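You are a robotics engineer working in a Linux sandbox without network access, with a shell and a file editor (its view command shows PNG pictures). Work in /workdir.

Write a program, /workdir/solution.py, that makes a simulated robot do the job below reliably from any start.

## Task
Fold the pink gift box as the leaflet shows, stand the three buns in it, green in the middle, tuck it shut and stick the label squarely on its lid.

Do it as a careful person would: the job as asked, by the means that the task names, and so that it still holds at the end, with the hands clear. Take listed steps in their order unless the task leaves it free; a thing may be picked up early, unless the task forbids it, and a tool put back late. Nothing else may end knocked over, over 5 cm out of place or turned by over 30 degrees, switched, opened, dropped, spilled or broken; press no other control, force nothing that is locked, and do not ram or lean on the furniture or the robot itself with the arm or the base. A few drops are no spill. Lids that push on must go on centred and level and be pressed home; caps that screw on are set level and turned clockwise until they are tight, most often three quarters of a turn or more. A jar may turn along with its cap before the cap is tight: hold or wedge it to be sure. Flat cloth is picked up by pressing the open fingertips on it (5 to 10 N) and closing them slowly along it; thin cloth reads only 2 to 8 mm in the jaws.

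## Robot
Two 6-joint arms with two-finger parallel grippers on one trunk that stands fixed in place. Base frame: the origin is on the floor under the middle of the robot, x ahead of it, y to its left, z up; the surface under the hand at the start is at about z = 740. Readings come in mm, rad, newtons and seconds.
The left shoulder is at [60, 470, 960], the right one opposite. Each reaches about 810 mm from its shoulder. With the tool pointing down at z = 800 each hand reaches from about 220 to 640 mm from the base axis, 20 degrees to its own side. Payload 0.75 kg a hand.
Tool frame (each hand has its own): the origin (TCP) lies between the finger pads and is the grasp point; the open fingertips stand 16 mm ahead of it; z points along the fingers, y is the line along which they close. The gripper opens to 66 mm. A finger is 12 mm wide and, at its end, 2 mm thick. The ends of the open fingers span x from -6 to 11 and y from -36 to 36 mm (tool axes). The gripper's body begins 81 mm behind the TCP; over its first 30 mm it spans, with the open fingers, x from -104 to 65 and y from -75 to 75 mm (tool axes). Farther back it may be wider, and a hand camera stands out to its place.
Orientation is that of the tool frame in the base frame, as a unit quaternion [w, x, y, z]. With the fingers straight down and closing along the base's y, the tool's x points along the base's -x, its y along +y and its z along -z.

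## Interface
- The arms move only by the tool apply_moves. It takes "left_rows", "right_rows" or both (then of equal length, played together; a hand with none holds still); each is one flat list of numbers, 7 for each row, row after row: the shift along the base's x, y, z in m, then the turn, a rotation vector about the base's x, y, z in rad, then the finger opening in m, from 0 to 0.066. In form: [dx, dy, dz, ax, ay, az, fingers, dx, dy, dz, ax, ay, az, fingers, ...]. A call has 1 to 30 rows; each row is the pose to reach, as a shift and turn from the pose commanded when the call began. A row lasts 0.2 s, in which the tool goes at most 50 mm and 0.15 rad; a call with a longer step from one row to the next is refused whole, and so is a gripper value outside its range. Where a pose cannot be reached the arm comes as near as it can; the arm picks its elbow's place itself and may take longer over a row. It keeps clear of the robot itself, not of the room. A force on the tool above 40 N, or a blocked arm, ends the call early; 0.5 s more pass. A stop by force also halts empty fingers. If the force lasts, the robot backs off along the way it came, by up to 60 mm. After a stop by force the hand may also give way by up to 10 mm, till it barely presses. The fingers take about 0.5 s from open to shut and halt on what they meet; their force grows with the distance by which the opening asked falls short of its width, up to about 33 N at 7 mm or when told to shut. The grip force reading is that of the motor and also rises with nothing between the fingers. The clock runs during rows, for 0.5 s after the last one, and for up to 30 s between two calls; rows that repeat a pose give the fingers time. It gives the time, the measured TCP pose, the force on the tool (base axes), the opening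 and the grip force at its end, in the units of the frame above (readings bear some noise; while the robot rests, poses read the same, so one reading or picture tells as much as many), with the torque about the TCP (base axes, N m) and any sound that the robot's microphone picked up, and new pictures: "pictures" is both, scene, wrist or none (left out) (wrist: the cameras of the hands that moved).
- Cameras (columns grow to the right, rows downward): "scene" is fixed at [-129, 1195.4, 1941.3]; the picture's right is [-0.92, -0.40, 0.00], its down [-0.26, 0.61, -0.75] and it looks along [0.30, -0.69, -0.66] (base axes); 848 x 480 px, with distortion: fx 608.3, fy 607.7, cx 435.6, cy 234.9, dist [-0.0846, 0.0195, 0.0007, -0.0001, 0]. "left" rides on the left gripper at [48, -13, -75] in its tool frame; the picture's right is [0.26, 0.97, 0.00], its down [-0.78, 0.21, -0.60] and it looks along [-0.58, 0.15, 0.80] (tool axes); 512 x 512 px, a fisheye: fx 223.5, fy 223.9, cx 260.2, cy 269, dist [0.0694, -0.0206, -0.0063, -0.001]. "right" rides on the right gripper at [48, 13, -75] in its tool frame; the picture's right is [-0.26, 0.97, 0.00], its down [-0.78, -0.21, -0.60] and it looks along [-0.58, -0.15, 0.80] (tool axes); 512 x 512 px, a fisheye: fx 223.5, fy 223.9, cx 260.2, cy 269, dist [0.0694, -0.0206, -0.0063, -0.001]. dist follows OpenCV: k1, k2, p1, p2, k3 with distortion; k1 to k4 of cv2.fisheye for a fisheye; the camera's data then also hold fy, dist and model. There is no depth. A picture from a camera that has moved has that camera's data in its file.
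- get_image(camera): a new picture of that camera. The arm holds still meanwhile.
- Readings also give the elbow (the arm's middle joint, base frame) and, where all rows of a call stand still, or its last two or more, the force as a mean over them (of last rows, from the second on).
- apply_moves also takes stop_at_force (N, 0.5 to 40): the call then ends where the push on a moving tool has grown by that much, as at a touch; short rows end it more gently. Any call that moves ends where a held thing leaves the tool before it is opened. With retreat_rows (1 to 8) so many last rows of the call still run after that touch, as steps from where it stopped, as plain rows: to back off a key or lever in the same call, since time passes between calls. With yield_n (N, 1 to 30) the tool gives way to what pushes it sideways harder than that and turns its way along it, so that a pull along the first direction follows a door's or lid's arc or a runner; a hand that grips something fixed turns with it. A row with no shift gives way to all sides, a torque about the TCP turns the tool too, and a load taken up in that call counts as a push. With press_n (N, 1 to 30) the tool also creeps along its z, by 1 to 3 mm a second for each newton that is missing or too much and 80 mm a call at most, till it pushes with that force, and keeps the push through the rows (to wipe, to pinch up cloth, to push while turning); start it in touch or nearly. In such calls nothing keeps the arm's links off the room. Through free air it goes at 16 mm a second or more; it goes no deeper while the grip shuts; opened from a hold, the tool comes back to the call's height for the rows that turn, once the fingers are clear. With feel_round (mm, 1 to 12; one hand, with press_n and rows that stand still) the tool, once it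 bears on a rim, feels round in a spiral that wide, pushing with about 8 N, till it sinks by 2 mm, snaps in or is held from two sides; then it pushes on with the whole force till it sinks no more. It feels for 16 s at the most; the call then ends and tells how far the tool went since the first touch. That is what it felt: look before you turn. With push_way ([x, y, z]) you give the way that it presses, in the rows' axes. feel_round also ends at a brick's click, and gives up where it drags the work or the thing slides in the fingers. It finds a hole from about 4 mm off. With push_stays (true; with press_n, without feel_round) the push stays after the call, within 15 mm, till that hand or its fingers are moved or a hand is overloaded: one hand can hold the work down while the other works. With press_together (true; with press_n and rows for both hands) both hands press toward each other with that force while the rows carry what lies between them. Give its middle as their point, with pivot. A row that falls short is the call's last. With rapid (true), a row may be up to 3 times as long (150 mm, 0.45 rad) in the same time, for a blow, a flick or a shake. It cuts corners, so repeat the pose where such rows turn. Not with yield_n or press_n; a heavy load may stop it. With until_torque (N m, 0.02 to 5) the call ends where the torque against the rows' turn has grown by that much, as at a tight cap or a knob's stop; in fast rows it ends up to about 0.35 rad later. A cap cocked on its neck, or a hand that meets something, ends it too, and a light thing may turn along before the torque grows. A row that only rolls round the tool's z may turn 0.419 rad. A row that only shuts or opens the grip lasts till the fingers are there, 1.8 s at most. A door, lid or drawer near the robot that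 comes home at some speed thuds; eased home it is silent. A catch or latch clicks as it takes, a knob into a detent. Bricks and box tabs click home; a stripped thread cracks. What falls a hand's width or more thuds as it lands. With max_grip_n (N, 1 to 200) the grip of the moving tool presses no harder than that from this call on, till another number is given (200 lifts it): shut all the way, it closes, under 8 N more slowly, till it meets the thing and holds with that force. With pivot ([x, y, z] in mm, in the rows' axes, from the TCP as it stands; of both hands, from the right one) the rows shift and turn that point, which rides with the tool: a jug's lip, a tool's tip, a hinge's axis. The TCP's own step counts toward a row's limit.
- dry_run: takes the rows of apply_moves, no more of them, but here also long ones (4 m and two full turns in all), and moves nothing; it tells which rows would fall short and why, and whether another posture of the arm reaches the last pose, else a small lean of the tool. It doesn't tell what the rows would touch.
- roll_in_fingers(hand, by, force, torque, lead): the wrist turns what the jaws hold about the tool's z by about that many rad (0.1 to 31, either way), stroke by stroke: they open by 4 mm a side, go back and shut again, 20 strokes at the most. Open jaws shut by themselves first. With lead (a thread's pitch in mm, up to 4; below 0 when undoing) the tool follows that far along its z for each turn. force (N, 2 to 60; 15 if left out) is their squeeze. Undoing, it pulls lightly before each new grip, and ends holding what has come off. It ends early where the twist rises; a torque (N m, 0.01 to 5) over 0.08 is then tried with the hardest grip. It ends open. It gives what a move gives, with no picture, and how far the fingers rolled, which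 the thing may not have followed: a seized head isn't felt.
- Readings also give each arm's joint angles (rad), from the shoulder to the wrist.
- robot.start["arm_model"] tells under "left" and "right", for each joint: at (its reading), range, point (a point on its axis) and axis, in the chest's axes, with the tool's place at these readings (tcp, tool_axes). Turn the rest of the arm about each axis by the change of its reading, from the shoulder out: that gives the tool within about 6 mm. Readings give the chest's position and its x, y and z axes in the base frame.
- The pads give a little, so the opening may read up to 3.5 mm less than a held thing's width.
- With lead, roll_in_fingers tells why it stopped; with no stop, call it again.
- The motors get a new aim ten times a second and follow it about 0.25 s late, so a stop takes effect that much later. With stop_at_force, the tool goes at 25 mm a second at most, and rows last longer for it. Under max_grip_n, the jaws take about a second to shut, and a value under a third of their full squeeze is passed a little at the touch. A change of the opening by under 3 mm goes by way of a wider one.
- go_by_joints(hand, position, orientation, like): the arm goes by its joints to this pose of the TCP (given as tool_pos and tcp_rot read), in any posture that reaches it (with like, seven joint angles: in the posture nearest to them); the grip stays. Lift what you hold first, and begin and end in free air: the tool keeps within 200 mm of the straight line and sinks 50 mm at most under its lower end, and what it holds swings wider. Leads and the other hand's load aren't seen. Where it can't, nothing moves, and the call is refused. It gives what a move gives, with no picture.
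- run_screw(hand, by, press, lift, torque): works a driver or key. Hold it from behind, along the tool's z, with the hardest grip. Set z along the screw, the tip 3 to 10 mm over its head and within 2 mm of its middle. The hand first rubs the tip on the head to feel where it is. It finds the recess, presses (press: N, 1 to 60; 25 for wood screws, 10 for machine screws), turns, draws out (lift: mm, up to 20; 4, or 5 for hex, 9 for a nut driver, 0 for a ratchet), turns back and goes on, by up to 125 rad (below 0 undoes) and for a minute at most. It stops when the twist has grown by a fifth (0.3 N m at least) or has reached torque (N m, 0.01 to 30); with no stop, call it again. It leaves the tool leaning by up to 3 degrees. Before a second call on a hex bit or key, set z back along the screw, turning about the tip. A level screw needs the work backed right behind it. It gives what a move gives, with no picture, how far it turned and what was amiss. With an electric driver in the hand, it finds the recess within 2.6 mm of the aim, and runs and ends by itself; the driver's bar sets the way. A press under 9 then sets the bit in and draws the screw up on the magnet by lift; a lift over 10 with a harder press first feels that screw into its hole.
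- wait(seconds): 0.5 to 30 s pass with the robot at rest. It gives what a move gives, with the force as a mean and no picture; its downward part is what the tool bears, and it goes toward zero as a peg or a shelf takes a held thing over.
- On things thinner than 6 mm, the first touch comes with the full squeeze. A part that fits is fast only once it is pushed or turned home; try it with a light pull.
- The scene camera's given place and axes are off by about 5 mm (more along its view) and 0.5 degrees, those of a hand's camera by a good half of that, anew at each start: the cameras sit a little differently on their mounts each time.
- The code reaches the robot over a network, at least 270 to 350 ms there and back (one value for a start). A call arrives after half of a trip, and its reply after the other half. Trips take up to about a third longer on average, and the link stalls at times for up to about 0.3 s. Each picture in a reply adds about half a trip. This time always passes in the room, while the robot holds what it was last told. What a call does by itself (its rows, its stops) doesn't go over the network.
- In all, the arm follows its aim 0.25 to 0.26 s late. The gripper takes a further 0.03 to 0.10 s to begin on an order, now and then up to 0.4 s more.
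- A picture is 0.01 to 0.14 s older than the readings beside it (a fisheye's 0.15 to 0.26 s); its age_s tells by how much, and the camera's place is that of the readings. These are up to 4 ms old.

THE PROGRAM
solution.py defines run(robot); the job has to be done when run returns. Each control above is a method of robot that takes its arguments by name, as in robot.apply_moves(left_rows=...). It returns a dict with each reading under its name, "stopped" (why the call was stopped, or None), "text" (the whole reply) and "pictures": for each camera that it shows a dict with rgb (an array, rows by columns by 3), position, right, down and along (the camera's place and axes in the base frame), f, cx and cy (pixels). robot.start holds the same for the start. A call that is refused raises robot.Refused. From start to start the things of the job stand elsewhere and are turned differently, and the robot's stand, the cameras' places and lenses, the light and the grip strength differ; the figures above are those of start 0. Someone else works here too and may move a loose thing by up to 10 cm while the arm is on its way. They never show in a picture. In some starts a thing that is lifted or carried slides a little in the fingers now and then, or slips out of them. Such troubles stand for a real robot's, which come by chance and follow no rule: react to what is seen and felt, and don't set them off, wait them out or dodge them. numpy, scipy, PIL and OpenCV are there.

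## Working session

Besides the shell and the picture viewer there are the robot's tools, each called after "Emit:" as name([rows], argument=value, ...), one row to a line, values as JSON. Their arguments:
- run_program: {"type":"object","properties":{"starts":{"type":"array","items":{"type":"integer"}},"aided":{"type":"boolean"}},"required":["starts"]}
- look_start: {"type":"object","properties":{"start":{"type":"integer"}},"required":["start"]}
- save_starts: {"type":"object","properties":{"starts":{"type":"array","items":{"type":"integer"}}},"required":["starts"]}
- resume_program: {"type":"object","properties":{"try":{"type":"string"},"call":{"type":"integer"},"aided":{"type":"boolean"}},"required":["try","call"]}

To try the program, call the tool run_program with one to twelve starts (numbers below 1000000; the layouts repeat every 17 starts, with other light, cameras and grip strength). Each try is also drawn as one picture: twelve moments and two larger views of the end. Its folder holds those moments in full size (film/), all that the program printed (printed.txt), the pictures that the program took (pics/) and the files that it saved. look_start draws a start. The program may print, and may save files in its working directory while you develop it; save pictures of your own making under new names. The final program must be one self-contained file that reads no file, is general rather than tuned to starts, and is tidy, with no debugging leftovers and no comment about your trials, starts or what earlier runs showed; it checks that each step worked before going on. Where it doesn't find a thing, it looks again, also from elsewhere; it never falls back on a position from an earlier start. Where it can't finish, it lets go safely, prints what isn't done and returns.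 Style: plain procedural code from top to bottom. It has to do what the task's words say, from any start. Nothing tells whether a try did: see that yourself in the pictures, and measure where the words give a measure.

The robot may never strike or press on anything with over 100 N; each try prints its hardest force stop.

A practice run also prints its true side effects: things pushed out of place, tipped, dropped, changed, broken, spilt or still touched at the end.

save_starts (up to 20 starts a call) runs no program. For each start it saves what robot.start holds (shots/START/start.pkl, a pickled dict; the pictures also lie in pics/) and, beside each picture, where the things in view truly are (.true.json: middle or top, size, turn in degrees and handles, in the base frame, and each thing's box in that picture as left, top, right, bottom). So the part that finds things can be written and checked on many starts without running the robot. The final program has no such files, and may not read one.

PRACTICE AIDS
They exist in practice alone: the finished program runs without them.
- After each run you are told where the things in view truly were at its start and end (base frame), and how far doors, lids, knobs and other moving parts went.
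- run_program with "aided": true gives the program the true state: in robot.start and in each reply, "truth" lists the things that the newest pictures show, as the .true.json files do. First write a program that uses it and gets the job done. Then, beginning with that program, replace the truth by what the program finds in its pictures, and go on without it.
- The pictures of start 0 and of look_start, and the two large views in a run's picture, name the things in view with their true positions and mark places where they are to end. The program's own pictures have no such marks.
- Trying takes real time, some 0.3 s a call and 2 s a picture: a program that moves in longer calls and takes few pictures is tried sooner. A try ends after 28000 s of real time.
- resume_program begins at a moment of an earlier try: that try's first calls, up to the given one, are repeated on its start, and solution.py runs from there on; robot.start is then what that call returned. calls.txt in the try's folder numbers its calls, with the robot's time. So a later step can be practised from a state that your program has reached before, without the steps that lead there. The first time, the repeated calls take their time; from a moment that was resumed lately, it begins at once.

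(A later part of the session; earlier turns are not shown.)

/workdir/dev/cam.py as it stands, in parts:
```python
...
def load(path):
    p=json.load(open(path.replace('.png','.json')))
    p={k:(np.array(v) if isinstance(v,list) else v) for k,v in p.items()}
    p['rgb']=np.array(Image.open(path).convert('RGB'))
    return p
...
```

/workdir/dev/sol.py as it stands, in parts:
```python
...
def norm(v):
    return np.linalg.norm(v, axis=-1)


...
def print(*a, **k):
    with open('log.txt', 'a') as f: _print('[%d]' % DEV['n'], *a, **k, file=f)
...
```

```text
truly, at the start (base frame, mm): pink gift box middle [316.0, 14.0, 741.0], turned -55.0 degrees; purple cased bun middle [288.0, 375.0, 759.0], turned -80.0 degrees; green cased bun middle [317.0, 277.0, 759.0], turned -20.0 degrees; purple cased bun middle [577.0, 263.0, 759.0], turned 27.0 degrees; order label middle [319.0, -397.0, 815.0], turned -125.0 degrees; pink gift box right outer wall middle [392.0, -94.0, 741.0], turned to -0.0 degrees (shut 90.0, open 0.0); pink gift box right front ear middle [322.0, -131.0, 741.0], turned to -0.0 degrees (shut 90.0, open 0.0); pink gift box right wall top middle [411.0, -120.0, 741.0], turned to -0.0 degrees (shut 90.0, open 0.0); pink gift box front wall middle [250.0, -32.0, 741.0], turned to 0.0 degrees (shut 90.0, open 0.0); pink gift box right back ear middle [451.0, -40.0, 741.0], turned to 0.0 degrees (shut 90.0, open 0.0); pink gift box back wall middle [381.0, 61.0, 741.0], turned to -0.0 degrees (shut 90.0, open 0.0); pink gift box right inner wall middle [429.0, -146.0, 741.0], turned to -0.0 degrees (shut 90.0, open 0.0); pink gift box right lid wing middle [511.0, 14.0, 741.0], turned to 0.0 degrees (shut 90.0, open 0.0); pink gift box lid middle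 [446.0, 107.0, 741.0], turned to -0.0 degrees (shut 90.0, open 0.0); pink gift box left lid wing middle [380.0, 199.0, 741.0], turned to 0.0 degrees (shut 90.0, open 0.0); pink gift box left front ear middle [180.0, 68.0, 741.0], turned to -0.0 degrees (shut 90.0, open 0.0)
truly, at the end (base frame, mm): order label middle [363.0, -58.0, 799.0], turned -74.0 degrees; label feeder middle [358.0, -424.0, 777.0], turned -125.0 degrees; pink gift box right wall top middle [377.0, -115.0, 800.0], turned to 85.7 degrees (shut 90.0, open 0.0); pink gift box right front ear middle [347.0, -124.0, 771.0], turned to 89.4 degrees (shut 90.0, open 0.0); pink gift box right outer wall middle [378.0, -119.0, 771.0], turned to 89.5 degrees (shut 90.0, open 0.0); pink gift box left wall top middle [319.0, 77.0, 799.0], turned to 91.9 degrees (shut 90.0, open 0.0); pink gift box right inner wall middle [376.0, -112.0, 772.0], turned to 93.6 degrees (shut 90.0, open 0.0); pink gift box right lid wing middle [375.0, -107.0, 776.0], turned to 89.5 degrees (shut 90.0, open 0.0); pink gift box left outer wall middle [318.0, 80.0, 771.0], turned to 89.5 degrees (shut 90.0, open 0.0); pink gift box left inner wall middle [320.0, 73.0, 771.0], turned to 87.4 degrees (shut 90.0, open 0.0); pink gift box left lid wing middle [323.0, 69.0, 776.0], turned to 88.9 degrees (shut 90.0, open 0.0); pink gift box left front ear middle [289.0, 68.0, 771.0], turned to 89.4 degrees (shut 90.0, open 0.0); pink gift box front wall middle [296.0, -35.0, 770.0], turned to 85.6 degrees (shut 90.0, open 0.0); pink gift box tuck flap middle [301.0, -33.0, 769.0], turned to 88.1 degrees (shut 90.0, open 0.0); pink gift box lid middle [348.0, -19.0, 797.0], turned to 91.3 degrees (shut 90.0, open 0.0); pink gift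 box back wall middle [397.0, -5.0, 771.0], turned to 91.3 degrees (shut 90.0, open 0.0)
truly, parts that move: pink gift box right outer wall turns from 90 (shut) to 0 (open) degrees: -0 at the start, -0.2 to 94 on the way, 89.5 at the end; pink gift box right front ear turns from 90 (shut) to 0 (open) degrees: -0 at the start, -28.5 to 142.8 on the way, 89.4 at the end; pink gift box right wall top turns from 90 (shut) to 0 (open) degrees: -0 at the start, -0 to 98.3 on the way, 85.7 at the end; pink gift box front wall turns from 90 (shut) to 0 (open) degrees: 0 at the start, 0 to 148.7 on the way, 85.6 at the end; pink gift box right back ear turns from 90 (shut) to 0 (open) degrees: 0 at the start, -7 to 133.8 on the way, 89.4 at the end; pink gift box back wall turns from 90 (shut) to 0 (open) degrees: -0 at the start, -0 to 144.3 on the way, 91.3 at the end; pink gift box right inner wall turns from 90 (shut) to 0 (open) degrees: -0 at the start, -0 to 109.8 on the way, 93.6 at the end; pink gift box right lid wing turns from 90 (shut) to 0 (open) degrees: 0 at the start, 0 to 151.8 on the way, 89.5 at the end
Trouble: the front wall stands at 2 degrees
Trouble: the label has not come off its feeder

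start 118: the program ran to its end; ended at 1160 s after 475 calls; force stops 0; side effects: none; picture: runs/096_start118/film.png
truly, at the start (base frame, mm): pink gift box middle [331.0, -31.0, 741.0], turned -71.0 degrees; purple cased bun middle [354.0, 236.0, 759.0], turned -57.0 degrees; green cased bun middle [393.0, 341.0, 759.0], turned -76.0 degrees; purple cased bun middle [631.0, 200.0, 759.0], turned 44.0 degrees; order label middle [357.0, -342.0, 815.0], turned -115.0 degrees; pink gift box left lid wing middle [446.0, 127.0, 741.0], turned to 0.0 degrees (shut 90.0, open 0.0); pink gift box left back ear middle [366.0, 110.0, 741.0], turned to 0.0 degrees (shut 90.0, open 0.0); pink gift box left inner wall middle [268.0, 155.0, 741.0], turned to -0.0 degrees (shut 90.0, open 0.0); pink gift box left wall top middle [278.0, 125.0, 741.0], turned to -0.0 degrees (shut 90.0, open 0.0); pink gift box left outer wall middle [288.0, 95.0, 741.0], turned to -0.0 degrees (shut 90.0, open 0.0); pink gift box lid middle [482.0, 20.0, 741.0], turned to -0.0 degrees (shut 90.0, open 0.0); pink gift box back wall middle [407.0, -5.0, 741.0], turned to -0.0 degrees (shut 90.0, open 0.0); pink gift box front wall middle [254.0, -56.0, 741.0], turned to 0.0 degrees (shut 90.0, open 0.0); pink gift box tuck flap middle [553.0, 44.0, 741.0], turned to -0.0 degrees (shut 90.0, open 0.0); pink gift box left front ear middle [217.0, 60.0, 741.0], turned to -0.0 degrees (shut 90.0, open 0.0); pink gift box right front ear middle [295.0, -172.0, 741.0], turned to -0.0 degrees (shut 90.0, open 0.0)
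truly, at the end (base frame, mm): order label middle [363.0, -55.0, 799.0], turned -74.0 degrees; label feeder middle [401.0, -362.0, 777.0], turned -115.0 degrees; pink gift box right wall top middle [375.0, -113.0, 800.0], turned to 90.0 degrees (shut 90.0, open 0.0); pink gift box right front ear middle [345.0, -121.0, 771.0], turned to 89.4 degrees (shut 90.0, open 0.0); pink gift box right outer wall middle [376.0, -116.0, 771.0], turned to 89.5 degrees (shut 90.0, open 0.0); pink gift box right inner wall middle [374.0, -109.0, 771.0], turned to 89.3 degrees (shut 90.0, open 0.0); pink gift box left wall top middle [321.0, 80.0, 799.0], turned to 92.4 degrees (shut 90.0, open 0.0); pink gift box right lid wing middle [374.0, -105.0, 776.0], turned to 89.5 degrees (shut 90.0, open 0.0); pink gift box left outer wall middle [320.0, 83.0, 771.0], turned to 89.5 degrees (shut 90.0, open 0.0); pink gift box left inner wall middle [322.0, 76.0, 771.0], turned to 86.9 degrees (shut 90.0, open 0.0); pink gift box left lid wing middle [324.0, 73.0, 776.0], turned to 88.9 degrees (shut 90.0, open 0.0); pink gift box front wall middle [296.0, -31.0, 770.0], turned to 85.2 degrees (shut 90.0, open 0.0); pink gift box tuck flap middle [301.0, -30.0, 769.0], turned to 88.1 degrees (shut 90.0, open 0.0); pink gift box lid middle [348.0, -16.0, 797.0], turned to 91.3 degrees (shut 90.0, open 0.0); pink gift box back wall middle [397.0, -3.0, 771.0], turned to 91.3 degrees (shut 90.0, open 0.0)
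truly, parts that move: pink gift box left lid wing turns from 90 (shut) to 0 (open) degrees: 0 at the start, -10.4 to 149.4 on the way, 88.9 at the end; pink gift box left back ear turns from 90 (shut) to 0 (open) degrees: 0 at the start, -15.5 to 143 on the way, 89.5 at the end; pink gift box left inner wall turns from 90 (shut) to 0 (open) degrees: -0 at the start, -0 to 110.4 on the way, 86.9 at the end; pink gift box left wall top turns from 90 (shut) to 0 (open) degrees: -0 at the start, -0.5 to 97.8 on the way, 92.4 at the end; pink gift box left outer wall turns from 90 (shut) to 0 (open) degrees: -0 at the start, -0.1 to 90.4 on the way, 89.5 at the end; pink gift box lid turns from 90 (shut) to 0 (open) degrees: -0 at the start, -3.9 to 91.4 on the way, 91.3 at the end; pink gift box back wall turns from 90 (shut) to 0 (open) degrees: -0 at the start, -0.1 to 143.2 on the way, 91.3 at the end; pink gift box front wall turns from 90 (shut) to 0 (open) degrees: 0 at the start, 0 to 148.7 on the way, 85.2 at the end
Trouble: a bun is no longer where it was

start 119: the program ran to its end; ended at 1160 s after 451 calls; force stops 0; side effects: none; picture: runs/096_start119/film.png
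truly, at the start (base frame, mm): pink gift box middle [342.0, -40.0, 741.0], turned -113.0 degrees; purple cased bun middle [303.0, 330.0, 759.0], turned -105.0 degrees; green cased bun middle [411.0, 261.0, 759.0], turned -5.0 degrees; purple cased bun middle [585.0, 212.0, 759.0], turned 42.0 degrees; order label middle [467.0, -349.0, 815.0], turned -113.0 degrees; pink gift box front wall middle [268.0, -8.0, 741.0], turned to 0.0 degrees (shut 90.0, open 0.0); pink gift box right front ear middle [221.0, -121.0, 741.0], turned to -0.0 degrees (shut 90.0, open 0.0); pink gift box right outer wall middle [289.0, -161.0, 741.0], turned to -0.0 degrees (shut 90.0, open 0.0); pink gift box left inner wall middle [420.0, 140.0, 741.0], turned to -0.0 degrees (shut 90.0, open 0.0); pink gift box right wall top middle [276.0, -191.0, 741.0], turned to -0.0 degrees (shut 90.0, open 0.0); pink gift box left front ear middle [318.0, 104.0, 741.0], turned to -0.0 degrees (shut 90.0, open 0.0); pink gift box left wall top middle [407.0, 112.0, 741.0], turned to -0.0 degrees (shut 90.0, open 0.0); pink gift box back wall middle [416.0, -72.0, 741.0], turned to -0.0 degrees (shut 90.0, open 0.0); pink gift box right back ear middle [366.0, -183.0, 741.0], turned to 0.0 degrees (shut 90.0, open 0.0); pink gift box right inner wall middle [264.0, -220.0, 741.0], turned to -0.0 degrees (shut 90.0, open 0.0); pink gift box left outer wall middle [394.0, 82.0, 741.0], turned to -0.0 degrees (shut 90.0, open 0.0)
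truly, at the end (base frame, mm): order label middle [354.0, -44.0, 799.0], turned -75.0 degrees; label feeder middle [511.0, -368.0, 777.0], turned -113.0 degrees; pink gift box right wall top middle [366.0, -101.0, 799.0], turned to 92.4 degrees (shut 90.0, open 0.0); pink gift box left wall top middle [311.0, 91.0, 800.0], turned to 89.8 degrees (shut 90.0, open 0.0); pink gift box right front ear middle [337.0, -110.0, 771.0], turned to 89.4 degrees (shut 90.0, open 0.0); pink gift box right outer wall middle [367.0, -105.0, 771.0], turned to 89.5 degrees (shut 90.0, open 0.0); pink gift box left outer wall middle [310.0, 94.0, 771.0], turned to 89.5 degrees (shut 90.0, open 0.0); pink gift box right inner wall middle [365.0, -98.0, 771.0], turned to 86.9 degrees (shut 90.0, open 0.0); pink gift box right lid wing middle [365.0, -93.0, 776.0], turned to 89.2 degrees (shut 90.0, open 0.0); pink gift box left inner wall middle [312.0, 87.0, 771.0], turned to 89.5 degrees (shut 90.0, open 0.0); pink gift box left lid wing middle [314.0, 84.0, 776.0], turned to 88.9 degrees (shut 90.0, open 0.0); pink gift box front wall middle [287.0, -20.0, 770.0], turned to 86.2 degrees (shut 90.0, open 0.0); pink gift box tuck flap middle [292.0, -19.0, 769.0], turned to 87.9 degrees (shut 90.0, open 0.0); pink gift box lid middle [339.0, -5.0, 797.0], turned to 91.6 degrees (shut 90.0, open 0.0); pink gift box back wall middle [387.0, 9.0, 771.0], turned to 91.1 degrees (shut 90.0, open 0.0)
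truly, parts that move: pink gift box front wall turns from 90 (shut) to 0 (open) degrees: 0 at the start, 0 to 149.2 on the way, 86.2 at the end; pink gift box right front ear turns from 90 (shut) to 0 (open) degrees: -0 at the start, -30.5 to 141.5 on the way, 89.4 at the end; pink gift box right outer wall turns from 90 (shut) to 0 (open) degrees: -0 at the start, -1.4 to 92.8 on the way, 89.5 at the end; pink gift box left inner wall turns from 90 (shut) to 0 (open) degrees: -0 at the start, -0 to 103.4 on the way, 89.5 at the end; pink gift box right wall top turns from 90 (shut) to 0 (open) degrees: -0 at the start, -0.4 to 98 on the way, 92.4 at the end; pink gift box left front ear turns from 90 (shut) to 0 (open) degrees: -0 at the start, -30.5 to 144 on the way, 89.4 at the end; pink gift box left wall top turns from 90 (shut) to 0 (open) degrees: -0 at the start, -0 to 98 on the way, 89.8 at the end; pink gift box back wall turns from 90 (shut) to 0 (open) degrees: -0 at the start, -0.1 to 143.8 on the way, 91.1 at the end
Trouble: the back wall stands at 80 degrees

start 120: the program ran to its end; ended at 1161 s after 453 calls; force stops 0; side effects: none; picture: runs/096_start120/film.png
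truly, at the start (base frame, mm): pink gift box middle [357.0, -48.0, 741.0], turned -89.0 degrees; purple cased bun middle [260.0, 358.0, 759.0], turned -86.0 degrees; green cased bun middle [447.0, 227.0, 759.0], turned -66.0 degrees; purple cased bun middle [426.0, 346.0, 759.0], turned 41.0 degrees; order label middle [495.0, -322.0, 815.0], turned -100.0 degrees; pink gift box left inner wall middle [352.0, 148.0, 741.0], turned to -0.0 degrees (shut 90.0, open 0.0); pink gift box front wall middle [277.0, -50.0, 741.0], turned to 0.0 degrees (shut 90.0, open 0.0); pink gift box left wall top middle [353.0, 116.0, 741.0], turned to -0.0 degrees (shut 90.0, open 0.0); pink gift box right outer wall middle [360.0, -181.0, 741.0], turned to -0.0 degrees (shut 90.0, open 0.0); pink gift box back wall middle [438.0, -46.0, 741.0], turned to -0.0 degrees (shut 90.0, open 0.0); pink gift box right front ear middle [281.0, -173.0, 741.0], turned to -0.0 degrees (shut 90.0, open 0.0); pink gift box right back ear middle [439.0, -169.0, 741.0], turned to 0.0 degrees (shut 90.0, open 0.0); pink gift box right wall top middle [361.0, -213.0, 741.0], turned to -0.0 degrees (shut 90.0, open 0.0); pink gift box left back ear middle [433.0, 76.0, 741.0], turned to 0.0 degrees (shut 90.0, open 0.0); pink gift box left outer wall middle [354.0, 84.0, 741.0], turned to -0.0 degrees (shut 90.0, open 0.0); pink gift box right inner wall middle [362.0, -245.0, 741.0], turned to -0.0 degrees (shut 90.0, open 0.0)
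truly, at the end (base frame, mm): order label middle [365.0, -53.0, 799.0], turned -75.0 degrees; label feeder middle [542.0, -331.0, 777.0], turned -100.0 degrees; pink gift box right wall top middle [379.0, -113.0, 800.0], turned to 88.8 degrees (shut 90.0, open 0.0); pink gift box right front ear middle [348.0, -121.0, 771.0], turned to 89.4 degrees (shut 90.0, open 0.0); pink gift box left wall top middle [327.0, 80.0, 800.0], turned to 88.5 degrees (shut 90.0, open 0.0); pink gift box right outer wall middle [380.0, -116.0, 771.0], turned to 89.5 degrees (shut 90.0, open 0.0); pink gift box right inner wall middle [378.0, -109.0, 771.0], turned to 90.5 degrees (shut 90.0, open 0.0); pink gift box right lid wing middle [378.0, -105.0, 776.0], turned to 89.7 degrees (shut 90.0, open 0.0); pink gift box left outer wall middle [327.0, 84.0, 771.0], turned to 89.5 degrees (shut 90.0, open 0.0); pink gift box left inner wall middle [328.0, 77.0, 772.0], turned to 90.7 degrees (shut 90.0, open 0.0); pink gift box left lid wing middle [330.0, 73.0, 776.0], turned to 88.9 degrees (shut 90.0, open 0.0); pink gift box left front ear middle [296.0, 72.0, 771.0], turned to 89.4 degrees (shut 90.0, open 0.0); pink gift box front wall middle [301.0, -31.0, 770.0], turned to 83.5 degrees (shut 90.0, open 0.0); pink gift box tuck flap middle [306.0, -29.0, 769.0], turned to 88.0 degrees (shut 90.0, open 0.0); pink gift box lid middle [354.0, -16.0, 797.0], turned to 91.3 degrees (shut 90.0, open 0.0); pink gift box back wall middle [403.0, -3.0, 771.0], turned to 91.3 degrees (shut 90.0, open 0.0)
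truly, parts that move: pink gift box left inner wall turns from 90 (shut) to 0 (open) degrees: -0 at the start, -0.4 to 108.5 on the way, 90.7 at the end; pink gift box front wall turns from 90 (shut) to 0 (open) degrees: 0 at the start, 0 to 149 on the way, 83.5 at the end; pink gift box left wall top turns from 90 (shut) to 0 (open) degrees: -0 at the start, -0.3 to 97.7 on the way, 88.5 at the end; pink gift box right outer wall turns from 90 (shut) to 0 (open) degrees: -0 at the start, -0.3 to 93.7 on the way, 89.5 at the end; pink gift box back wall turns from 90 (shut) to 0 (open) degrees: -0 at the start, -0 to 143.9 on the way, 91.3 at the end; pink gift box right front ear turns from 90 (shut) to 0 (open) degrees: -0 at the start, -29.9 to 141.6 on the way, 89.4 at the end; pink gift box right back ear turns from 90 (shut) to 0 (open) degrees: 0 at the start, -5.9 to 133.4 on the way, 89.4 at the end; pink gift box right wall top turns from 90 (shut) to 0 (open) degrees: -0 at the start, -0.2 to 90.2 on the way, 88.8 at the end
Trouble: only 2 of 3 buns are seen standing on the table

start 121: the program ran to its end; ended at 1132 s after 428 calls; force stops 0; side effects: none; picture: runs/096_start121/film.png
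truly, at the start (base frame, mm): pink gift box middle [359.0, -28.0, 741.0], turned -58.0 degrees; purple cased bun middle [282.0, 341.0, 759.0], turned -115.0 degrees; green cased bun middle [399.0, 339.0, 759.0], turned -72.0 degrees; purple cased bun middle [620.0, 261.0, 759.0], turned -20.0 degrees; order label middle [520.0, -346.0, 815.0], turned -87.0 degrees; pink gift box front wall middle [291.0, -70.0, 741.0], turned to 0.0 degrees (shut 90.0, open 0.0); pink gift box right front ear middle [357.0, -174.0, 741.0], turned to -0.0 degrees (shut 90.0, open 0.0); pink gift box left back ear middle [361.0, 118.0, 741.0], turned to 0.0 degrees (shut 90.0, open 0.0); pink gift box left lid wing middle [434.0, 153.0, 741.0], turned to 0.0 degrees (shut 90.0, open 0.0); pink gift box right outer wall middle [429.0, -140.0, 741.0], turned to -0.0 degrees (shut 90.0, open 0.0); pink gift box left inner wall middle [254.0, 138.0, 741.0], turned to -0.0 degrees (shut 90.0, open 0.0); pink gift box left wall top middle [271.0, 112.0, 741.0], turned to -0.0 degrees (shut 90.0, open 0.0); pink gift box right wall top middle [446.0, -167.0, 741.0], turned to -0.0 degrees (shut 90.0, open 0.0); pink gift box left outer wall middle [288.0, 84.0, 741.0], turned to -0.0 degrees (shut 90.0, open 0.0); pink gift box back wall middle [427.0, 15.0, 741.0], turned to -0.0 degrees (shut 90.0, open 0.0); pink gift box right back ear middle [491.0, -89.0, 741.0], turned to 0.0 degrees (shut 90.0, open 0.0)
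truly, at the end (base frame, mm): order label middle [369.0, -44.0, 799.0], turned -72.0 degrees; pink gift box left wall top middle [320.0, 90.0, 799.0], turned to 91.5 degrees (shut 90.0, open 0.0); pink gift box right wall top middle [383.0, -101.0, 800.0], turned to 85.3 degrees (shut 90.0, open 0.0); pink gift box right front ear middle [353.0, -110.0, 771.0], turned to 89.4 degrees (shut 90.0, open 0.0); label feeder middle [568.0, -344.0, 777.0], turned -87.0 degrees; pink gift box left outer wall middle [319.0, 93.0, 771.0], turned to 89.5 degrees (shut 90.0, open 0.0); pink gift box right outer wall middle [384.0, -104.0, 771.0], turned to 89.5 degrees (shut 90.0, open 0.0); pink gift box left inner wall middle [321.0, 86.0, 771.0], turned to 87.8 degrees (shut 90.0, open 0.0); pink gift box left lid wing middle [324.0, 83.0, 776.0], turned to 89.2 degrees (shut 90.0, open 0.0); pink gift box right inner wall middle [382.0, -97.0, 772.0], turned to 93.9 degrees (shut 90.0, open 0.0); pink gift box right lid wing middle [381.0, -92.0, 776.0], turned to 90.0 degrees (shut 90.0, open 0.0); pink gift box left front ear middle [291.0, 80.0, 771.0], turned to 89.4 degrees (shut 90.0, open 0.0); pink gift box front wall middle [301.0, -22.0, 770.0], turned to 85.7 degrees (shut 90.0, open 0.0); pink gift box tuck flap middle [305.0, -21.0, 769.0], turned to 87.7 degrees (shut 90.0, open 0.0); pink gift box lid middle [352.0, -5.0, 797.0], turned to 91.7 degrees (shut 90.0, open 0.0); pink gift box back wall middle [400.0, 11.0, 771.0], turned to 90.9 degrees (shut 90.0, open 0.0)
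truly, parts that move: pink gift box front wall turns from 90 (shut) to 0 (open) degrees: 0 at the start, 0 to 148.3 on the way, 85.7 at the end; pink gift box right front ear turns from 90 (shut) to 0 (open) degrees: -0 at the start, -27.8 to 141.8 on the way, 89.4 at the end; pink gift box left back ear turns from 90 (shut) to 0 (open) degrees: 0 at the start, -17.2 to 141.4 on the way, 89.4 at the end; pink gift box left lid wing turns from 90 (shut) to 0 (open) degrees: 0 at the start, -10.9 to 151.1 on the way, 89.2 at the end; pink gift box right outer wall turns from 90 (shut) to 0 (open) degrees: -0 at the start, -0.4 to 93.7 on the way, 89.5 at the end; pink gift box left inner wall turns from 90 (shut) to 0 (open) degrees: -0 at the start, -0 to 105 on the way, 87.8 at the end; pink gift box left wall top turns from 90 (shut) to 0 (open) degrees: -0 at the start, -0 to 97.1 on the way, 91.5 at the end; pink gift box right wall top turns from 90 (shut) to 0 (open) degrees: -0 at the start, -0.4 to 97.7 on the way, 85.3 at the end

start 122: the program ran to its end; ended at 1111 s after 447 calls; force stops 0; side effects: none; picture: runs/096_start122/film.png
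truly, at the start (base frame, mm): pink gift box middle [334.0, 21.0, 741.0], turned -113.0 degrees; purple cased bun middle [291.0, 332.0, 759.0], turned -121.0 degrees; green cased bun middle [414.0, 332.0, 759.0], turned -20.0 degrees; purple cased bun middle [573.0, 296.0, 759.0], turned 41.0 degrees; order label middle [417.0, -360.0, 815.0], turned -84.0 degrees; pink gift box front wall middle [260.0, 52.0, 741.0], turned to 0.0 degrees (shut 90.0, open 0.0); pink gift box right front ear middle [214.0, -61.0, 741.0], turned to -0.0 degrees (shut 90.0, open 0.0); pink gift box right outer wall middle [282.0, -101.0, 741.0], turned to -0.0 degrees (shut 90.0, open 0.0); pink gift box right wall top middle [270.0, -131.0, 741.0], turned to -0.0 degrees (shut 90.0, open 0.0); pink gift box left inner wall middle [411.0, 202.0, 741.0], turned to -0.0 degrees (shut 90.0, open 0.0); pink gift box back wall middle [408.0, -11.0, 741.0], turned to -0.0 degrees (shut 90.0, open 0.0); pink gift box right back ear middle [359.0, -123.0, 741.0], turned to 0.0 degrees (shut 90.0, open 0.0); pink gift box left wall top middle [399.0, 173.0, 741.0], turned to -0.0 degrees (shut 90.0, open 0.0); pink gift box left front ear middle [309.0, 165.0, 741.0], turned to -0.0 degrees (shut 90.0, open 0.0); pink gift box right inner wall middle [257.0, -160.0, 741.0], turned to -0.0 degrees (shut 90.0, open 0.0); pink gift box left outer wall middle [386.0, 143.0, 741.0], turned to -0.0 degrees (shut 90.0, open 0.0)
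truly, at the end (base frame, mm): order label middle [356.0, -48.0, 799.0], turned -75.0 degrees; label feeder middle [465.0, -356.0, 777.0], turned -84.0 degrees; pink gift box right wall top middle [368.0, -105.0, 799.0], turned to 91.9 degrees (shut 90.0, open 0.0); pink gift box right front ear middle [338.0, -114.0, 770.0], turned to 89.4 degrees (shut 90.0, open 0.0); pink gift box left wall top middle [315.0, 88.0, 800.0], turned to 88.8 degrees (shut 90.0, open 0.0); pink gift box right outer wall middle [368.0, -109.0, 771.0], turned to 89.5 degrees (shut 90.0, open 0.0); pink gift box right inner wall middle [367.0, -102.0, 771.0], turned to 87.4 degrees (shut 90.0, open 0.0); pink gift box right lid wing middle [366.0, -97.0, 776.0], turned to 90.0 degrees (shut 90.0, open 0.0); pink gift box left outer wall middle [314.0, 91.0, 771.0], turned to 89.5 degrees (shut 90.0, open 0.0); pink gift box left inner wall middle [316.0, 84.0, 771.0], turned to 90.5 degrees (shut 90.0, open 0.0); pink gift box left lid wing middle [318.0, 80.0, 776.0], turned to 89.4 degrees (shut 90.0, open 0.0); pink gift box left front ear middle [285.0, 80.0, 770.0], turned to 89.4 degrees (shut 90.0, open 0.0); pink gift box front wall middle [290.0, -23.0, 770.0], turned to 86.2 degrees (shut 90.0, open 0.0); pink gift box lid middle [341.0, -9.0, 797.0], turned to 91.3 degrees (shut 90.0, open 0.0); pink gift box tuck flap middle [294.0, -22.0, 769.0], turned to 88.1 degrees (shut 90.0, open 0.0); pink gift box back wall middle [390.0, 5.0, 771.0], turned to 91.3 degrees (shut 90.0, open 0.0)
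truly, parts that move: pink gift box front wall turns from 90 (shut) to 0 (open) degrees: 0 at the start, 0 to 149.5 on the way, 86.2 at the end; pink gift box right front ear turns from 90 (shut) to 0 (open) degrees: -0 at the start, -31.8 to 143.9 on the way, 89.4 at the end; pink gift box right outer wall turns from 90 (shut) to 0 (open) degrees: -0 at the start, -1.9 to 93.1 on the way, 89.5 at the end; pink gift box right wall top turns from 90 (shut) to 0 (open) degrees: -0 at the start, -0.5 to 98 on the way, 91.9 at the end; pink gift box left inner wall turns from 90 (shut) to 0 (open) degrees: -0 at the start, -0 to 101.8 on the way, 90.5 at the end; pink gift box back wall turns from 90 (shut) to 0 (open) degrees: -0 at the start, -0.1 to 143.5 on the way, 91.3 at the end; pink gift box right back ear turns from 90 (shut) to 0 (open) degrees: 0 at the start, -4.9 to 133.4 on the way, 89.5 at the end; pink gift box left wall top turns from 90 (shut) to 0 (open) degrees: -0 at the start, -0 to 97.9 on the way, 88.8 at the end

start 123: the program ran to its end; ended at 1149 s after 455 calls; force stops 0; side effects: none; picture: runs/096_start123/film.png
truly, at the start (base frame, mm): pink gift box middle [341.0, 26.0, 741.0], turned -123.0 degrees; purple cased bun middle [258.0, 278.0, 759.0], turned -66.0 degrees; green cased bun middle [381.0, 345.0, 759.0], turned -43.0 degrees; purple cased bun middle [499.0, 321.0, 759.0], turned 49.0 degrees; order label middle [452.0, -350.0, 815.0], turned -93.0 degrees; pink gift box right back ear middle [339.0, -120.0, 741.0], turned to 0.0 degrees (shut 90.0, open 0.0); pink gift box back wall middle [408.0, -18.0, 741.0], turned to -0.0 degrees (shut 90.0, open 0.0); pink gift box right outer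 wall middle [268.0, -85.0, 741.0], turned to -0.0 degrees (shut 90.0, open 0.0); pink gift box left front ear middle [342.0, 172.0, 741.0], turned to -0.0 degrees (shut 90.0, open 0.0); pink gift box left inner wall middle [449.0, 190.0, 741.0], turned to -0.0 degrees (shut 90.0, open 0.0); pink gift box left wall top middle [431.0, 164.0, 741.0], turned to -0.0 degrees (shut 90.0, open 0.0); pink gift box right wall top middle [250.0, -112.0, 741.0], turned to -0.0 degrees (shut 90.0, open 0.0); pink gift box right lid wing middle [412.0, -156.0, 741.0], turned to 0.0 degrees (shut 90.0, open 0.0); pink gift box lid middle [474.0, -62.0, 741.0], turned to -0.0 degrees (shut 90.0, open 0.0); pink gift box left outer wall middle [413.0, 137.0, 741.0], turned to -0.0 degrees (shut 90.0, open 0.0); pink gift box right inner wall middle [233.0, -138.0, 741.0], turned to 0.0 degrees (shut 90.0, open 0.0)
truly, at the end (base frame, mm): order label middle [370.0, -45.0, 799.0], turned -73.0 degrees; label feeder middle [500.0, -352.0, 777.0], turned -93.0 degrees; pink gift box right wall top middle [383.0, -103.0, 800.0], turned to 88.4 degrees (shut 90.0, open 0.0); pink gift box left wall top middle [323.0, 88.0, 800.0], turned to 84.8 degrees (shut 90.0, open 0.0); pink gift box right front ear middle [353.0, -112.0, 771.0], turned to 89.4 degrees (shut 90.0, open 0.0); pink gift box right outer wall middle [384.0, -106.0, 771.0], turned to 89.5 degrees (shut 90.0, open 0.0); pink gift box left outer wall middle [322.0, 92.0, 771.0], turned to 89.5 degrees (shut 90.0, open 0.0); pink gift box right inner wall middle [382.0, -99.0, 772.0], turned to 90.9 degrees (shut 90.0, open 0.0); pink gift box right lid wing middle [382.0, -95.0, 776.0], turned to 89.9 degrees (shut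 90.0, open 0.0); pink gift box left inner wall middle [324.0, 85.0, 772.0], turned to 94.5 degrees (shut 90.0, open 0.0); pink gift box left lid wing middle [326.0, 81.0, 776.0], turned to 89.0 degrees (shut 90.0, open 0.0); pink gift box left front ear middle [293.0, 79.0, 771.0], turned to 89.4 degrees (shut 90.0, open 0.0); pink gift box front wall middle [301.0, -23.0, 770.0], turned to 84.4 degrees (shut 90.0, open 0.0); pink gift box tuck flap middle [306.0, -22.0, 769.0], turned to 88.0 degrees (shut 90.0, open 0.0); pink gift box lid middle [353.0, -7.0, 797.0], turned to 91.4 degrees (shut 90.0, open 0.0); pink gift box back wall middle [402.0, 8.0, 771.0], turned to 91.3 degrees (shut 90.0, open 0.0)
truly, parts that move: pink gift box right back ear turns from 90 (shut) to 0 (open) degrees: 0 at the start, -1.2 to 133.1 on the way, 89.4 at the end; pink gift box back wall turns from 90 (shut) to 0 (open) degrees: -0 at the start, -0.1 to 143 on the way, 91.3 at the end; pink gift box right outer wall turns from 90 (shut) to 0 (open) degrees: -0 at the start, -0.7 to 93 on the way, 89.5 at the end; pink gift box left front ear turns from 90 (shut) to 0 (open) degrees: -0 at the start, -27.9 to 140.4 on the way, 89.4 at the end; pink gift box left inner wall turns from 90 (shut) to 0 (open) degrees: -0 at the start, -0 to 97 on the way, 94.5 at the end; pink gift box left wall top turns from 90 (shut) to 0 (open) degrees: -0 at the start, -0.1 to 96.9 on the way, 84.8 at the end; pink gift box right wall top turns from 90 (shut) to 0 (open) degrees: -0 at the start, -0.4 to 97.7 on the way, 88.4 at the end; pink gift box right lid wing turns from 90 (shut) to 0 (open) degrees: 0 at the start, 0 to 152.1 on the way, 89.9 at the end
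Trouble: a bun is no longer where it was
```

```bash
cd /workdir; cat dev/sh.py; ls runs/096_start112 runs/096_start112/film; ls runs/096_start112/pics | wc -l; ls runs/096_start112/pics | tail -5; python3 - <<'E'
import numpy as np
d={112:((353,-40,-74),(336,-2),(307,98),(364,-101)),
113:((367,-56,-75),(352,-17),(324,83),(379,-117)),
114:((354,-42,-76),(337,-4),(311,97),(362,-104)),
115:((352,-44,-75),(336,-5),(308,94),(364,-105)),
116:((363,-39,-73),(346,1),(315,100),(377,-97)),
117:((363,-58,-74),(348,-19),(318,80),(378,-119)),
118:((363,-55,-74),(348,-16),(320,83),(376,-116)),
119:((354,-44,-75),(339,-5),(310,94),(367,-105)),
120:((365,-53,-75),(354,-16),(327,84),(380,-116)),
121:((369,-44,-72),(352,-5),(319,93),(384,-104)),
122:((356,-48,-75),(341,-9),(314,91),(368,-109)),
123:((370,-45,-73),(353,-7),(322,92),(384,-106))}
for s,(l,m,a,b) in d.items():
    Y=np.subtract(a,b);Y=Y/np.linalg.norm(Y);X=np.array([Y[1],-Y[0]])
    o=np.subtract(l[:2],m)
    print(s,'X %.1f Y %.1f turn %.1f'%(o@X,o@Y,l[2]+90-np.degrees(np.arctan2(X[1],X[0]))))
E
```

```text
import sys,glob
from PIL import Image, ImageDraw
d=sorted(glob.glob('/workdir/runs/'+sys.argv[1]))[-1]; size=int(sys.argv[2]); cols=int(sys.argv[3])
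fs=[]
for a in sys.argv[4:]:
    if '-' in a:
        lo,hi=map(int,a.split('-')); fs+=[f for f in sorted(glob.glob(d+'/pics/*.png')) if lo<=int(f.split('/')[-1][:3])<=hi]
    else: fs+=sorted(glob.glob(d+'/pics/%03d_*.png'%int(a)))
S=Image.new('RGB',(size*cols,size*((len(fs)+cols-1)//cols)))
for k,f in enumerate(fs):
    S.paste(Image.open(f).resize((size,size),Image.BICUBIC),(size*(k%cols),size*(k//cols)))
    ImageDraw.Draw(S).text((size*(k%cols)+3,size*(k//cols)+2),f.split('/')[-1],fill=(255,255,0))
S.save('/workdir/pics/a.png')
runs/096_start112:
calls.txt
film
film.png
pics
printed.txt
solution.py

runs/096_start112/film:
00_0s.png
01_41s.png
02_82s.png
03_124s.png
04_186s.png
05_264s.png
06_378s.png
07_544s.png
08_750s.png
09_877s.png
10_1029s.png
11_1169s.png
226
505_left.png
521_right.json
521_right.png
527_right.json
527_right.png
112 X 5.9 Y -41.2 turn 0.0
113 X 4.1 Y -41.6 turn -0.4
114 X 7.1 Y -41.0 turn -0.2
115 X 4.8 Y -41.9 turn -0.7
116 X 4.2 Y -43.3 turn -0.5
117 X 3.1 Y -41.7 turn -0.8
118 X 3.9 Y -41.6 turn 0.3
119 X 3.7 Y -41.6 turn -1.0
120 X 1.2 Y -38.6 turn 0.2
121 X 3.9 Y -42.4 turn -0.3
122 X 4.3 Y -41.6 turn -0.1
123 X 4.9 Y -41.3 turn -0.4
```

View /workdir/runs/096_start112/film.png

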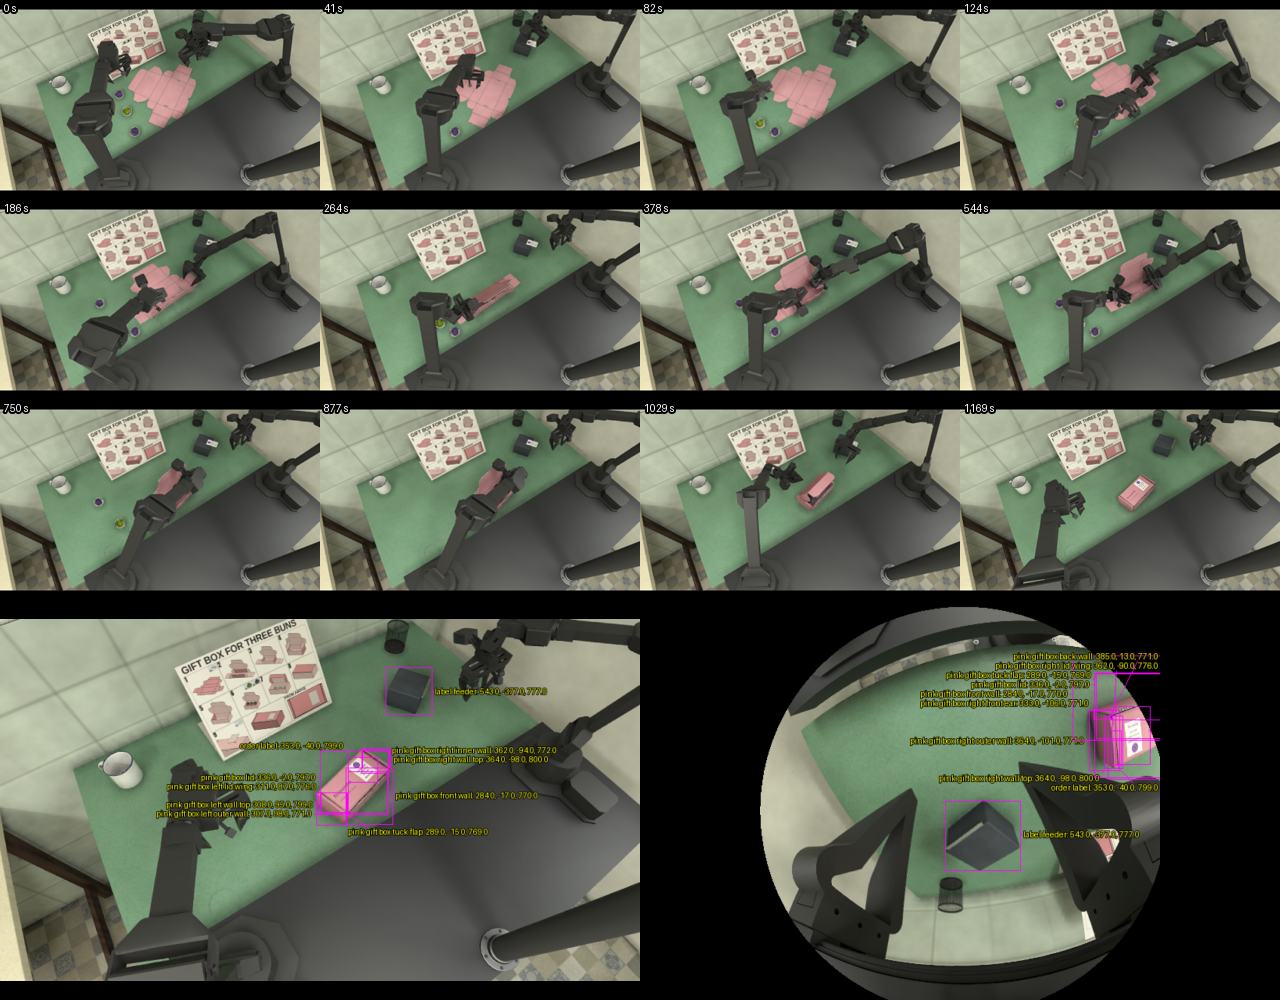

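```bash
cd /workdir && cat src/70_label.py; sed -n '/^def box_buns/,$p' src/50_buns.py; tail -3 runs/096_start112/calls.txt | cut -c1-200; cat runs/096_start112/pics/527_right.json | head -c 600
```

```text
# ---------------------------------------------------------------- the label
# A label's place is its middle and its heading: the way from its free end to its purple disc.

LABEL_Y = 39


def survey_label():
    """Find the label on its feeder, and keep the feeder as an obstacle."""
    for x, y in ((420, -350), (330, -380), (510, -350), (420, -460), (420, -240)):
        travel({"right": [over_table("right", x, y)]})
        found = find_label(look("right"), vec(x, y, LABEL_Z), np.eye(3), 220)
        print("label", found)  # DEV
        if found:
            middle, heading = found
            spread = range(-50, 51, 20)
            W["things"]["feeder"] = np.array([np.r_[middle + rz(heading) @ vec(47.5 + u, v, z), 12]
                                              for u in spread for v in spread for z in (-11, -33, -55)])
            return np.r_[middle, heading]
    raise Trouble("the label is not seen on its feeder")


def at_label(label, u, z, lean, gap):
    """The right hand's lower fingertip at u along the label from its middle, z above it."""
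    R = aim(label[3], lean, -90)
    return pose(label[:3] + rz(label[3]) @ vec(u, 0, z) + R[:, 1] * np.sign(R[2, 1]) * gap / 2, R, gap)


def best_lean(leans, path_for):
    """The first lean at which the right hand follows a path, clear of the robot's plate."""
    for lean in leans:
        path = path_for(lean)
        try:
            rows = plan({"right": path}, 100, {"right": posture_for("right", path)})["right"]
        except Trouble:
            continue
        if all(abs(q[4]) > 0.15 and clearance("right", q, np.zeros((1, 4)), gap) > 7 for q, gap, _ in rows):
            return lean
    raise Trouble("the label is out of reach")


def peel_path(label, lean):
    """A finger goes under the label's free end and bends it up to the jaws' slant; then they shut."""
    rise, wide = 13 * cos(lean), max(28, 19 / sin(lean))
    touch = vec(-35, 0) + 10 * vec(sin(lean), -cos(lean))
    under = touch - 4 * vec(cos(lean), sin(lean))
    return [at_label(label, u, z, lean, gap) for u, z, gap in (
        (-46, 40, wide), (-44, 8, wide), (-42, under[1], wide), (*under, wide), (*touch, wide),
        (touch[0] + 1, rise - 7, wide), (-25, rise, 0), (-16, 30, 0), (5, 80, 0))]


def pick_label():
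    label = survey_label()
    lean = best_lean((52, 46, 40, 34, 28, 22, 58), lambda lean: peel_path(label, lean))
    travel({"right": peel_path(label, lean)})
    found = find_label(look("right"), label[:3], np.eye(3), 70)
    print("label", lean, found)  # DEV
    if not found or norm(found[0] - label[:3]) > 12:
        raise Trouble("the label is no longer where it was")
    path = peel_path(np.r_[found], lean)
    move("right", *path[1:3])
    settle("right", within=1.4)
    move("right", *path[3:6], speed=22)
    # The jaws answer sooner than the arm, so they shut only once the finger is under the label, and slowly.
    move("right", path[6], speed=10, hold=2)
    move("right", *path[7:], speed=22)
    tlabel("picked")  # DEV
    left_behind = find_label(look("right"), found[0], np.eye(3), 70)
    if left_behind and norm(left_behind[0] - found[0]) < 45:
        raise Trouble("the label has not come off its feeder")
    W["label"] = "in hand"


def label_place():
    return np.r_[on_label("right", 0)["p"], W["place"][2]]


def on_label(hand, u, z=0, force=0, gap=0):
    """Fingertips over the label's place on the lid; the left hand leans out of the right one's way."""
    lean = 30 * (hand == "left")
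    point = (2 + u, -LABEL_Y * SIDE[hand], 58.5 + u / 22 + z)
    return at(hand, point, ry(lean) @ grip_axes(90, lean, 175), gap, -force * UP)


def lay_path(place, lean, free):
    """The label's far edge meets the lid first; the rest is rolled down, and the finger peeled off it."""
    touch = vec(35 - free * sin(lean), free * cos(lean))
    steps = [touch + (0, 36), touch + (0, 7), touch + (0, 1)]
    steps += [touch + (vec(39 - free, 10) - touch) * part for part in ((0.38, 0.2), (0.67, 0.48), (0.88, 0.75), (1, 1))]
    peel = ((39, 10, 0), (28, 10, 0), (18, 12, 5), (10, 30, 5))
    return ([at_label(place, u, z, lean, 0) for u, z in steps]
            + [at_label(place, u - free, z, lean - less, 14) for u, z, less in peel])


def lay_label():
    place = label_place()
    lean = best_lean((33, 27, 21, 15), lambda lean: lay_path(place, lean, 60))
    travel({"right": lay_path(place, lean, 60)})
    arrive({"left": [on_label("left", 80, 45, gap=66), on_label("left", 18)]})
    p, R = tip("right")
    face = R[:, 1] * np.sign(R[2, 1])
    axes = np.c_[R[:, 2], np.cross(face, R[:, 2]), face]
    found = find_label(look("left"), p, axes, 80)
    if not found:
        move("left", on_label("left", 60, 75))
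        found = find_label(look("left"), p, axes, 80)
    if not found:
        raise Trouble("the label is not seen between the fingers")
    along, aside, _ = (found[0] - p) @ axes @ rz(found[1])
    print("held", along, aside, found[1])  # DEV
    path = lay_path(place, lean, along + 35)
    for point in path:
        point["p"] = point["p"] - aside * rz(place[3])[:, 1]
        point["R"] = point["R"] @ turn(-np.radians(found[1]) * face @ R)
    move("right", path[1])
    settle("right")
    W["label"] = "laid"
    move("right", *path[2:7], speed=20)
    move("left", on_label("left", 40, 20), on_label("left", 18, 8))
    settle("left")
    move("left", on_label("left", 18), on_label("left", 18, 0, 5), speed=30)
    move("right", *path[7:], speed=20)
    tlabel("laid")  # DEV
    move("right", pose(path[-1]["p"] + vec(0, -60, 50)))
    move("left", on_label("left", 18), on_label("left", 18, 20))


def press_label():
    path = [on_label("right", u, z, force, 26) for u in np.linspace(29, -31, 7)
            for z, force in ((7, 0), (1, 0), (0, 6), (0, 6), (1, 0), (7, 0))]
    park("left")
    arrive({"right": [on_label("right", 29, 20, 0, 26)] + path[:3]})
    settle("right", within=1.5)
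    move("right", *path, on_label("right", -31, 60, 0, 66), speed=60)
    where("right", "pressed")  # DEV


def check_label():
    """See that the label lies squarely on its place."""
    place = label_place()
    for up in (60, 100):
        travel({"right": [on_label("right", 0, up, 0, 66)]})
        found = find_label(look("right"), place[:3], rz(place[3]), 100)
        print("label seen", found and (in_box("left", found[0]), found[1]))  # DEV
        if found:
            off = norm(found[0] - place[:3])
            if off > 8 or abs(found[1]) > 6:
                print("The label lies %.0f mm and %.0f degrees off its place." % (off, abs(found[1])))
            return
    raise Trouble("the label is not seen on the lid")


def stick_label():
    if W["label"] == "on its feeder":
        pick_label()
    if W["label"] == "in hand":
        locate("left", 1)
        park("left")
        lay_label()
    press_label()
    check_label()
    tlabel("end")  # DEV
def box_buns():
    for _ in range(10):
        centre_tray(20, 7)
        buns = boxed_buns()
        ys, colours = [y for y, _ in buns], [colour for _, colour in buns]
        if colours == ["purple", "green", "purple"]:
            if max(-ys[0], ys[2]) < 60:
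                return
            close_up_bun(max(ys, key=abs))
        elif "green" in colours:
            raise Trouble("the green bun is not in the middle")
        elif len(ys) == 2 and (ys[1] - ys[0] < 108 or abs(sum(ys)) > 14):
            spread_buns(np.mean(ys))
        else:
            colour, y = ("green", np.mean(ys)) if len(ys) == 2 else ("purple", 43 if ys and ys[0] < 0 else -43)
            if len(W["buns"]) != 3 - len(ys):
                survey_buns(3 - len(ys))
            pick_bun([seen for seen, _ in W["buns"]].index(colour))
            box_bun(y, 54 if ys and max(ys) > -15 else CARRY)
    raise Trouble("the buns do not stand in a row")
475 1163.9 s apply_moves
476 1165.5 s apply_moves
477 1168.4 s apply_moves
{"position": [305.5, -40.0, 953.1], "right": [-0.0495, 0.9962, 0.0714], "down": [0.8242, 0.0004, 0.5662], "along": [0.5641, 0.0868, -0.8211], "f": 223.5, "cx": 260.2, "cy": 269.0, "fy": 223.9, "dist": [0.0694, -0.0206, -0.0063, -0.001], "model": "fisheye", "age_s": 0.214}
```

```bash
cd /workdir && sed -n '/^def boxed_buns/,/^def /p' src/50_buns.py; python3 - <<'E'
import glob,json
for f in sorted(glob.glob('runs/096_start115/pics/*.json'))[-42:]:
    j=json.load(open(f)); print(f.split('/')[-1][:-5],[round(x) for x in j['position']],[round(x,1) for x in j['along']],end=' | ')
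E
```

```text
def boxed_buns():
    """Look into the box: the buns in it from right to left, each as y and colour."""
    travel({"left": [at_bun(at("left", (-8, 0, CARD))["p"], W["place"][2], 105)]})
    locate("left")
    travel({"left": [at_bun(at("left", (-8, 0, CARD))["p"], W["place"][2], 105)]})
    origin, B = box_frame(W["place"])
    buns = find_buns(look("left"), plane_grid(origin + (CARD + RIM) * UP, B, 60, 110, 1.5))
    print("boxed", [(c, in_box("left", p), round(s, 2)) for c, p, s in buns]); tbuns()  # DEV
    return sorted((in_box("left", p)[1], colour) for colour, p, plain in buns if plain > 0.2)


def spread_buns(y):
274_left [250, -28, 921] [0.8, 0.4, -0.4] | 277_left [250, -27, 920] [0.8, 0.4, -0.4] | 283_left [472, 371, 847] [0.8, 0.3, -0.5] | 297_left [251, -26, 918] [0.8, 0.4, -0.4] | 299_left [252, -31, 921] [0.8, 0.4, -0.4] | 305_left [248, 331, 848] [0.9, 0.2, -0.4] | 318_left [252, -30, 922] [0.8, 0.4, -0.4] | 321_left [250, -27, 920] [0.8, 0.4, -0.4] | 330_left [249, -26, 920] [0.8, 0.4, -0.4] | 332_left [248, -27, 922] [0.8, 0.4, -0.4] | 337_left [343, 362, 847] [0.8, 0.5, -0.4] | 351_left [248, -26, 920] [0.8, 0.4, -0.4] | 353_left [248, -26, 921] [0.8, 0.4, -0.4] | 361_left [250, -27, 921] [0.8, 0.4, -0.4] | 363_left [250, -28, 921] [0.8, 0.4, -0.4] | 369_left [248, -26, 921] [0.8, 0.4, -0.4] | 371_left [248, -26, 921] [0.8, 0.4, -0.4] | 377_right [404, -132, 972] [-0.1, 1.0, 0.1] | 381_right [359, -150, 930] [-0.2, 1.0, 0.2] | 384_right [277, -168, 942] [0.7, 0.3, -0.6] | 386_left [321, 277, 889] [0.4, -0.9, 0.1] | 393_left [203, 127, 938] [0.8, 0.1, -0.6] | 395_right [283, -170, 941] [0.7, 0.3, -0.6] | 397_left [320, 266, 848] [0.4, -0.9, 0.1] | 403_left [206, 126, 938] [0.8, 0.1, -0.6] | 405_right [288, -155, 942] [0.7, 0.3, -0.6] | 407_left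 [305, 261, 806] [0.2, -1.0, 0.0] | 412_right [270, -177, 942] [0.7, 0.3, -0.6] | 415_right [440, -74, 971] [-0.1, 1.0, -0.2] | 421_right [385, -71, 989] [-0.1, 0.8, -0.5] | 423_right [396, -296, 914] [-0.1, 0.9, -0.4] | 426_right [348, -76, 979] [-0.1, 0.8, -0.6] | 440_right [314, -65, 993] [-0.1, 0.6, -0.8] | 443_right [274, -183, 941] [0.7, 0.3, -0.6] | 445_right [405, -354, 1013] [0.1, 0.6, -0.8] | 447_right [417, -368, 910] [0.9, 0.3, -0.4] | 452_right [456, -378, 940] [0.9, 0.3, -0.4] | 454_left [193, 112, 938] [0.8, 0.1, -0.6] | 458_left [424, 19, 945] [0.2, -0.3, -0.9] | 459_left [424, 19, 945] [0.2, -0.3, -0.9] | 472_right [337, -41, 914] [0.6, 0.1, -0.8] | 478_right [307, -48, 951] [0.6, 0.1, -0.8] | 
```

```bash
cd /workdir && cat > dev/chk.py <<'E'
import glob,json,sys
from PIL import Image, ImageDraw
ds=sorted(glob.glob('/workdir/runs/%s_start*'%sys.argv[1]))
A=Image.new('RGB',(4*380,3*300)); B=Image.new('RGB',(4*380,3*300))
for k,d in enumerate(ds):
    fs=sorted(glob.glob(d+'/pics/*.json')); last=None
    for f in fs:
        j=json.load(open(f)); p=j['position']
        if 'left' in f and abs(p[0]-250)<35 and abs(p[1]+27)<40 and abs(p[2]-921)<14 and abs(j['along'][2]+.42)<.12: last=f
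    for S,f,box in((A,last,(70,190,450,490)),(B,fs[-1],(50,110,430,410))):
        S.paste(Image.open(f[:-4]+'png').crop(box),(380*(k%4),300*(k//4)))
        ImageDraw.Draw(S).text((380*(k%4)+3,300*(k//4)+2),d.split('start')[-1]+' '+f.split('/')[-1][:3],fill=(255,255,0))
A.save('/workdir/pics/a.png');B.save('/workdir/pics/b.png')
E
python3 dev/chk.py 096
```

```text
(no output)
```

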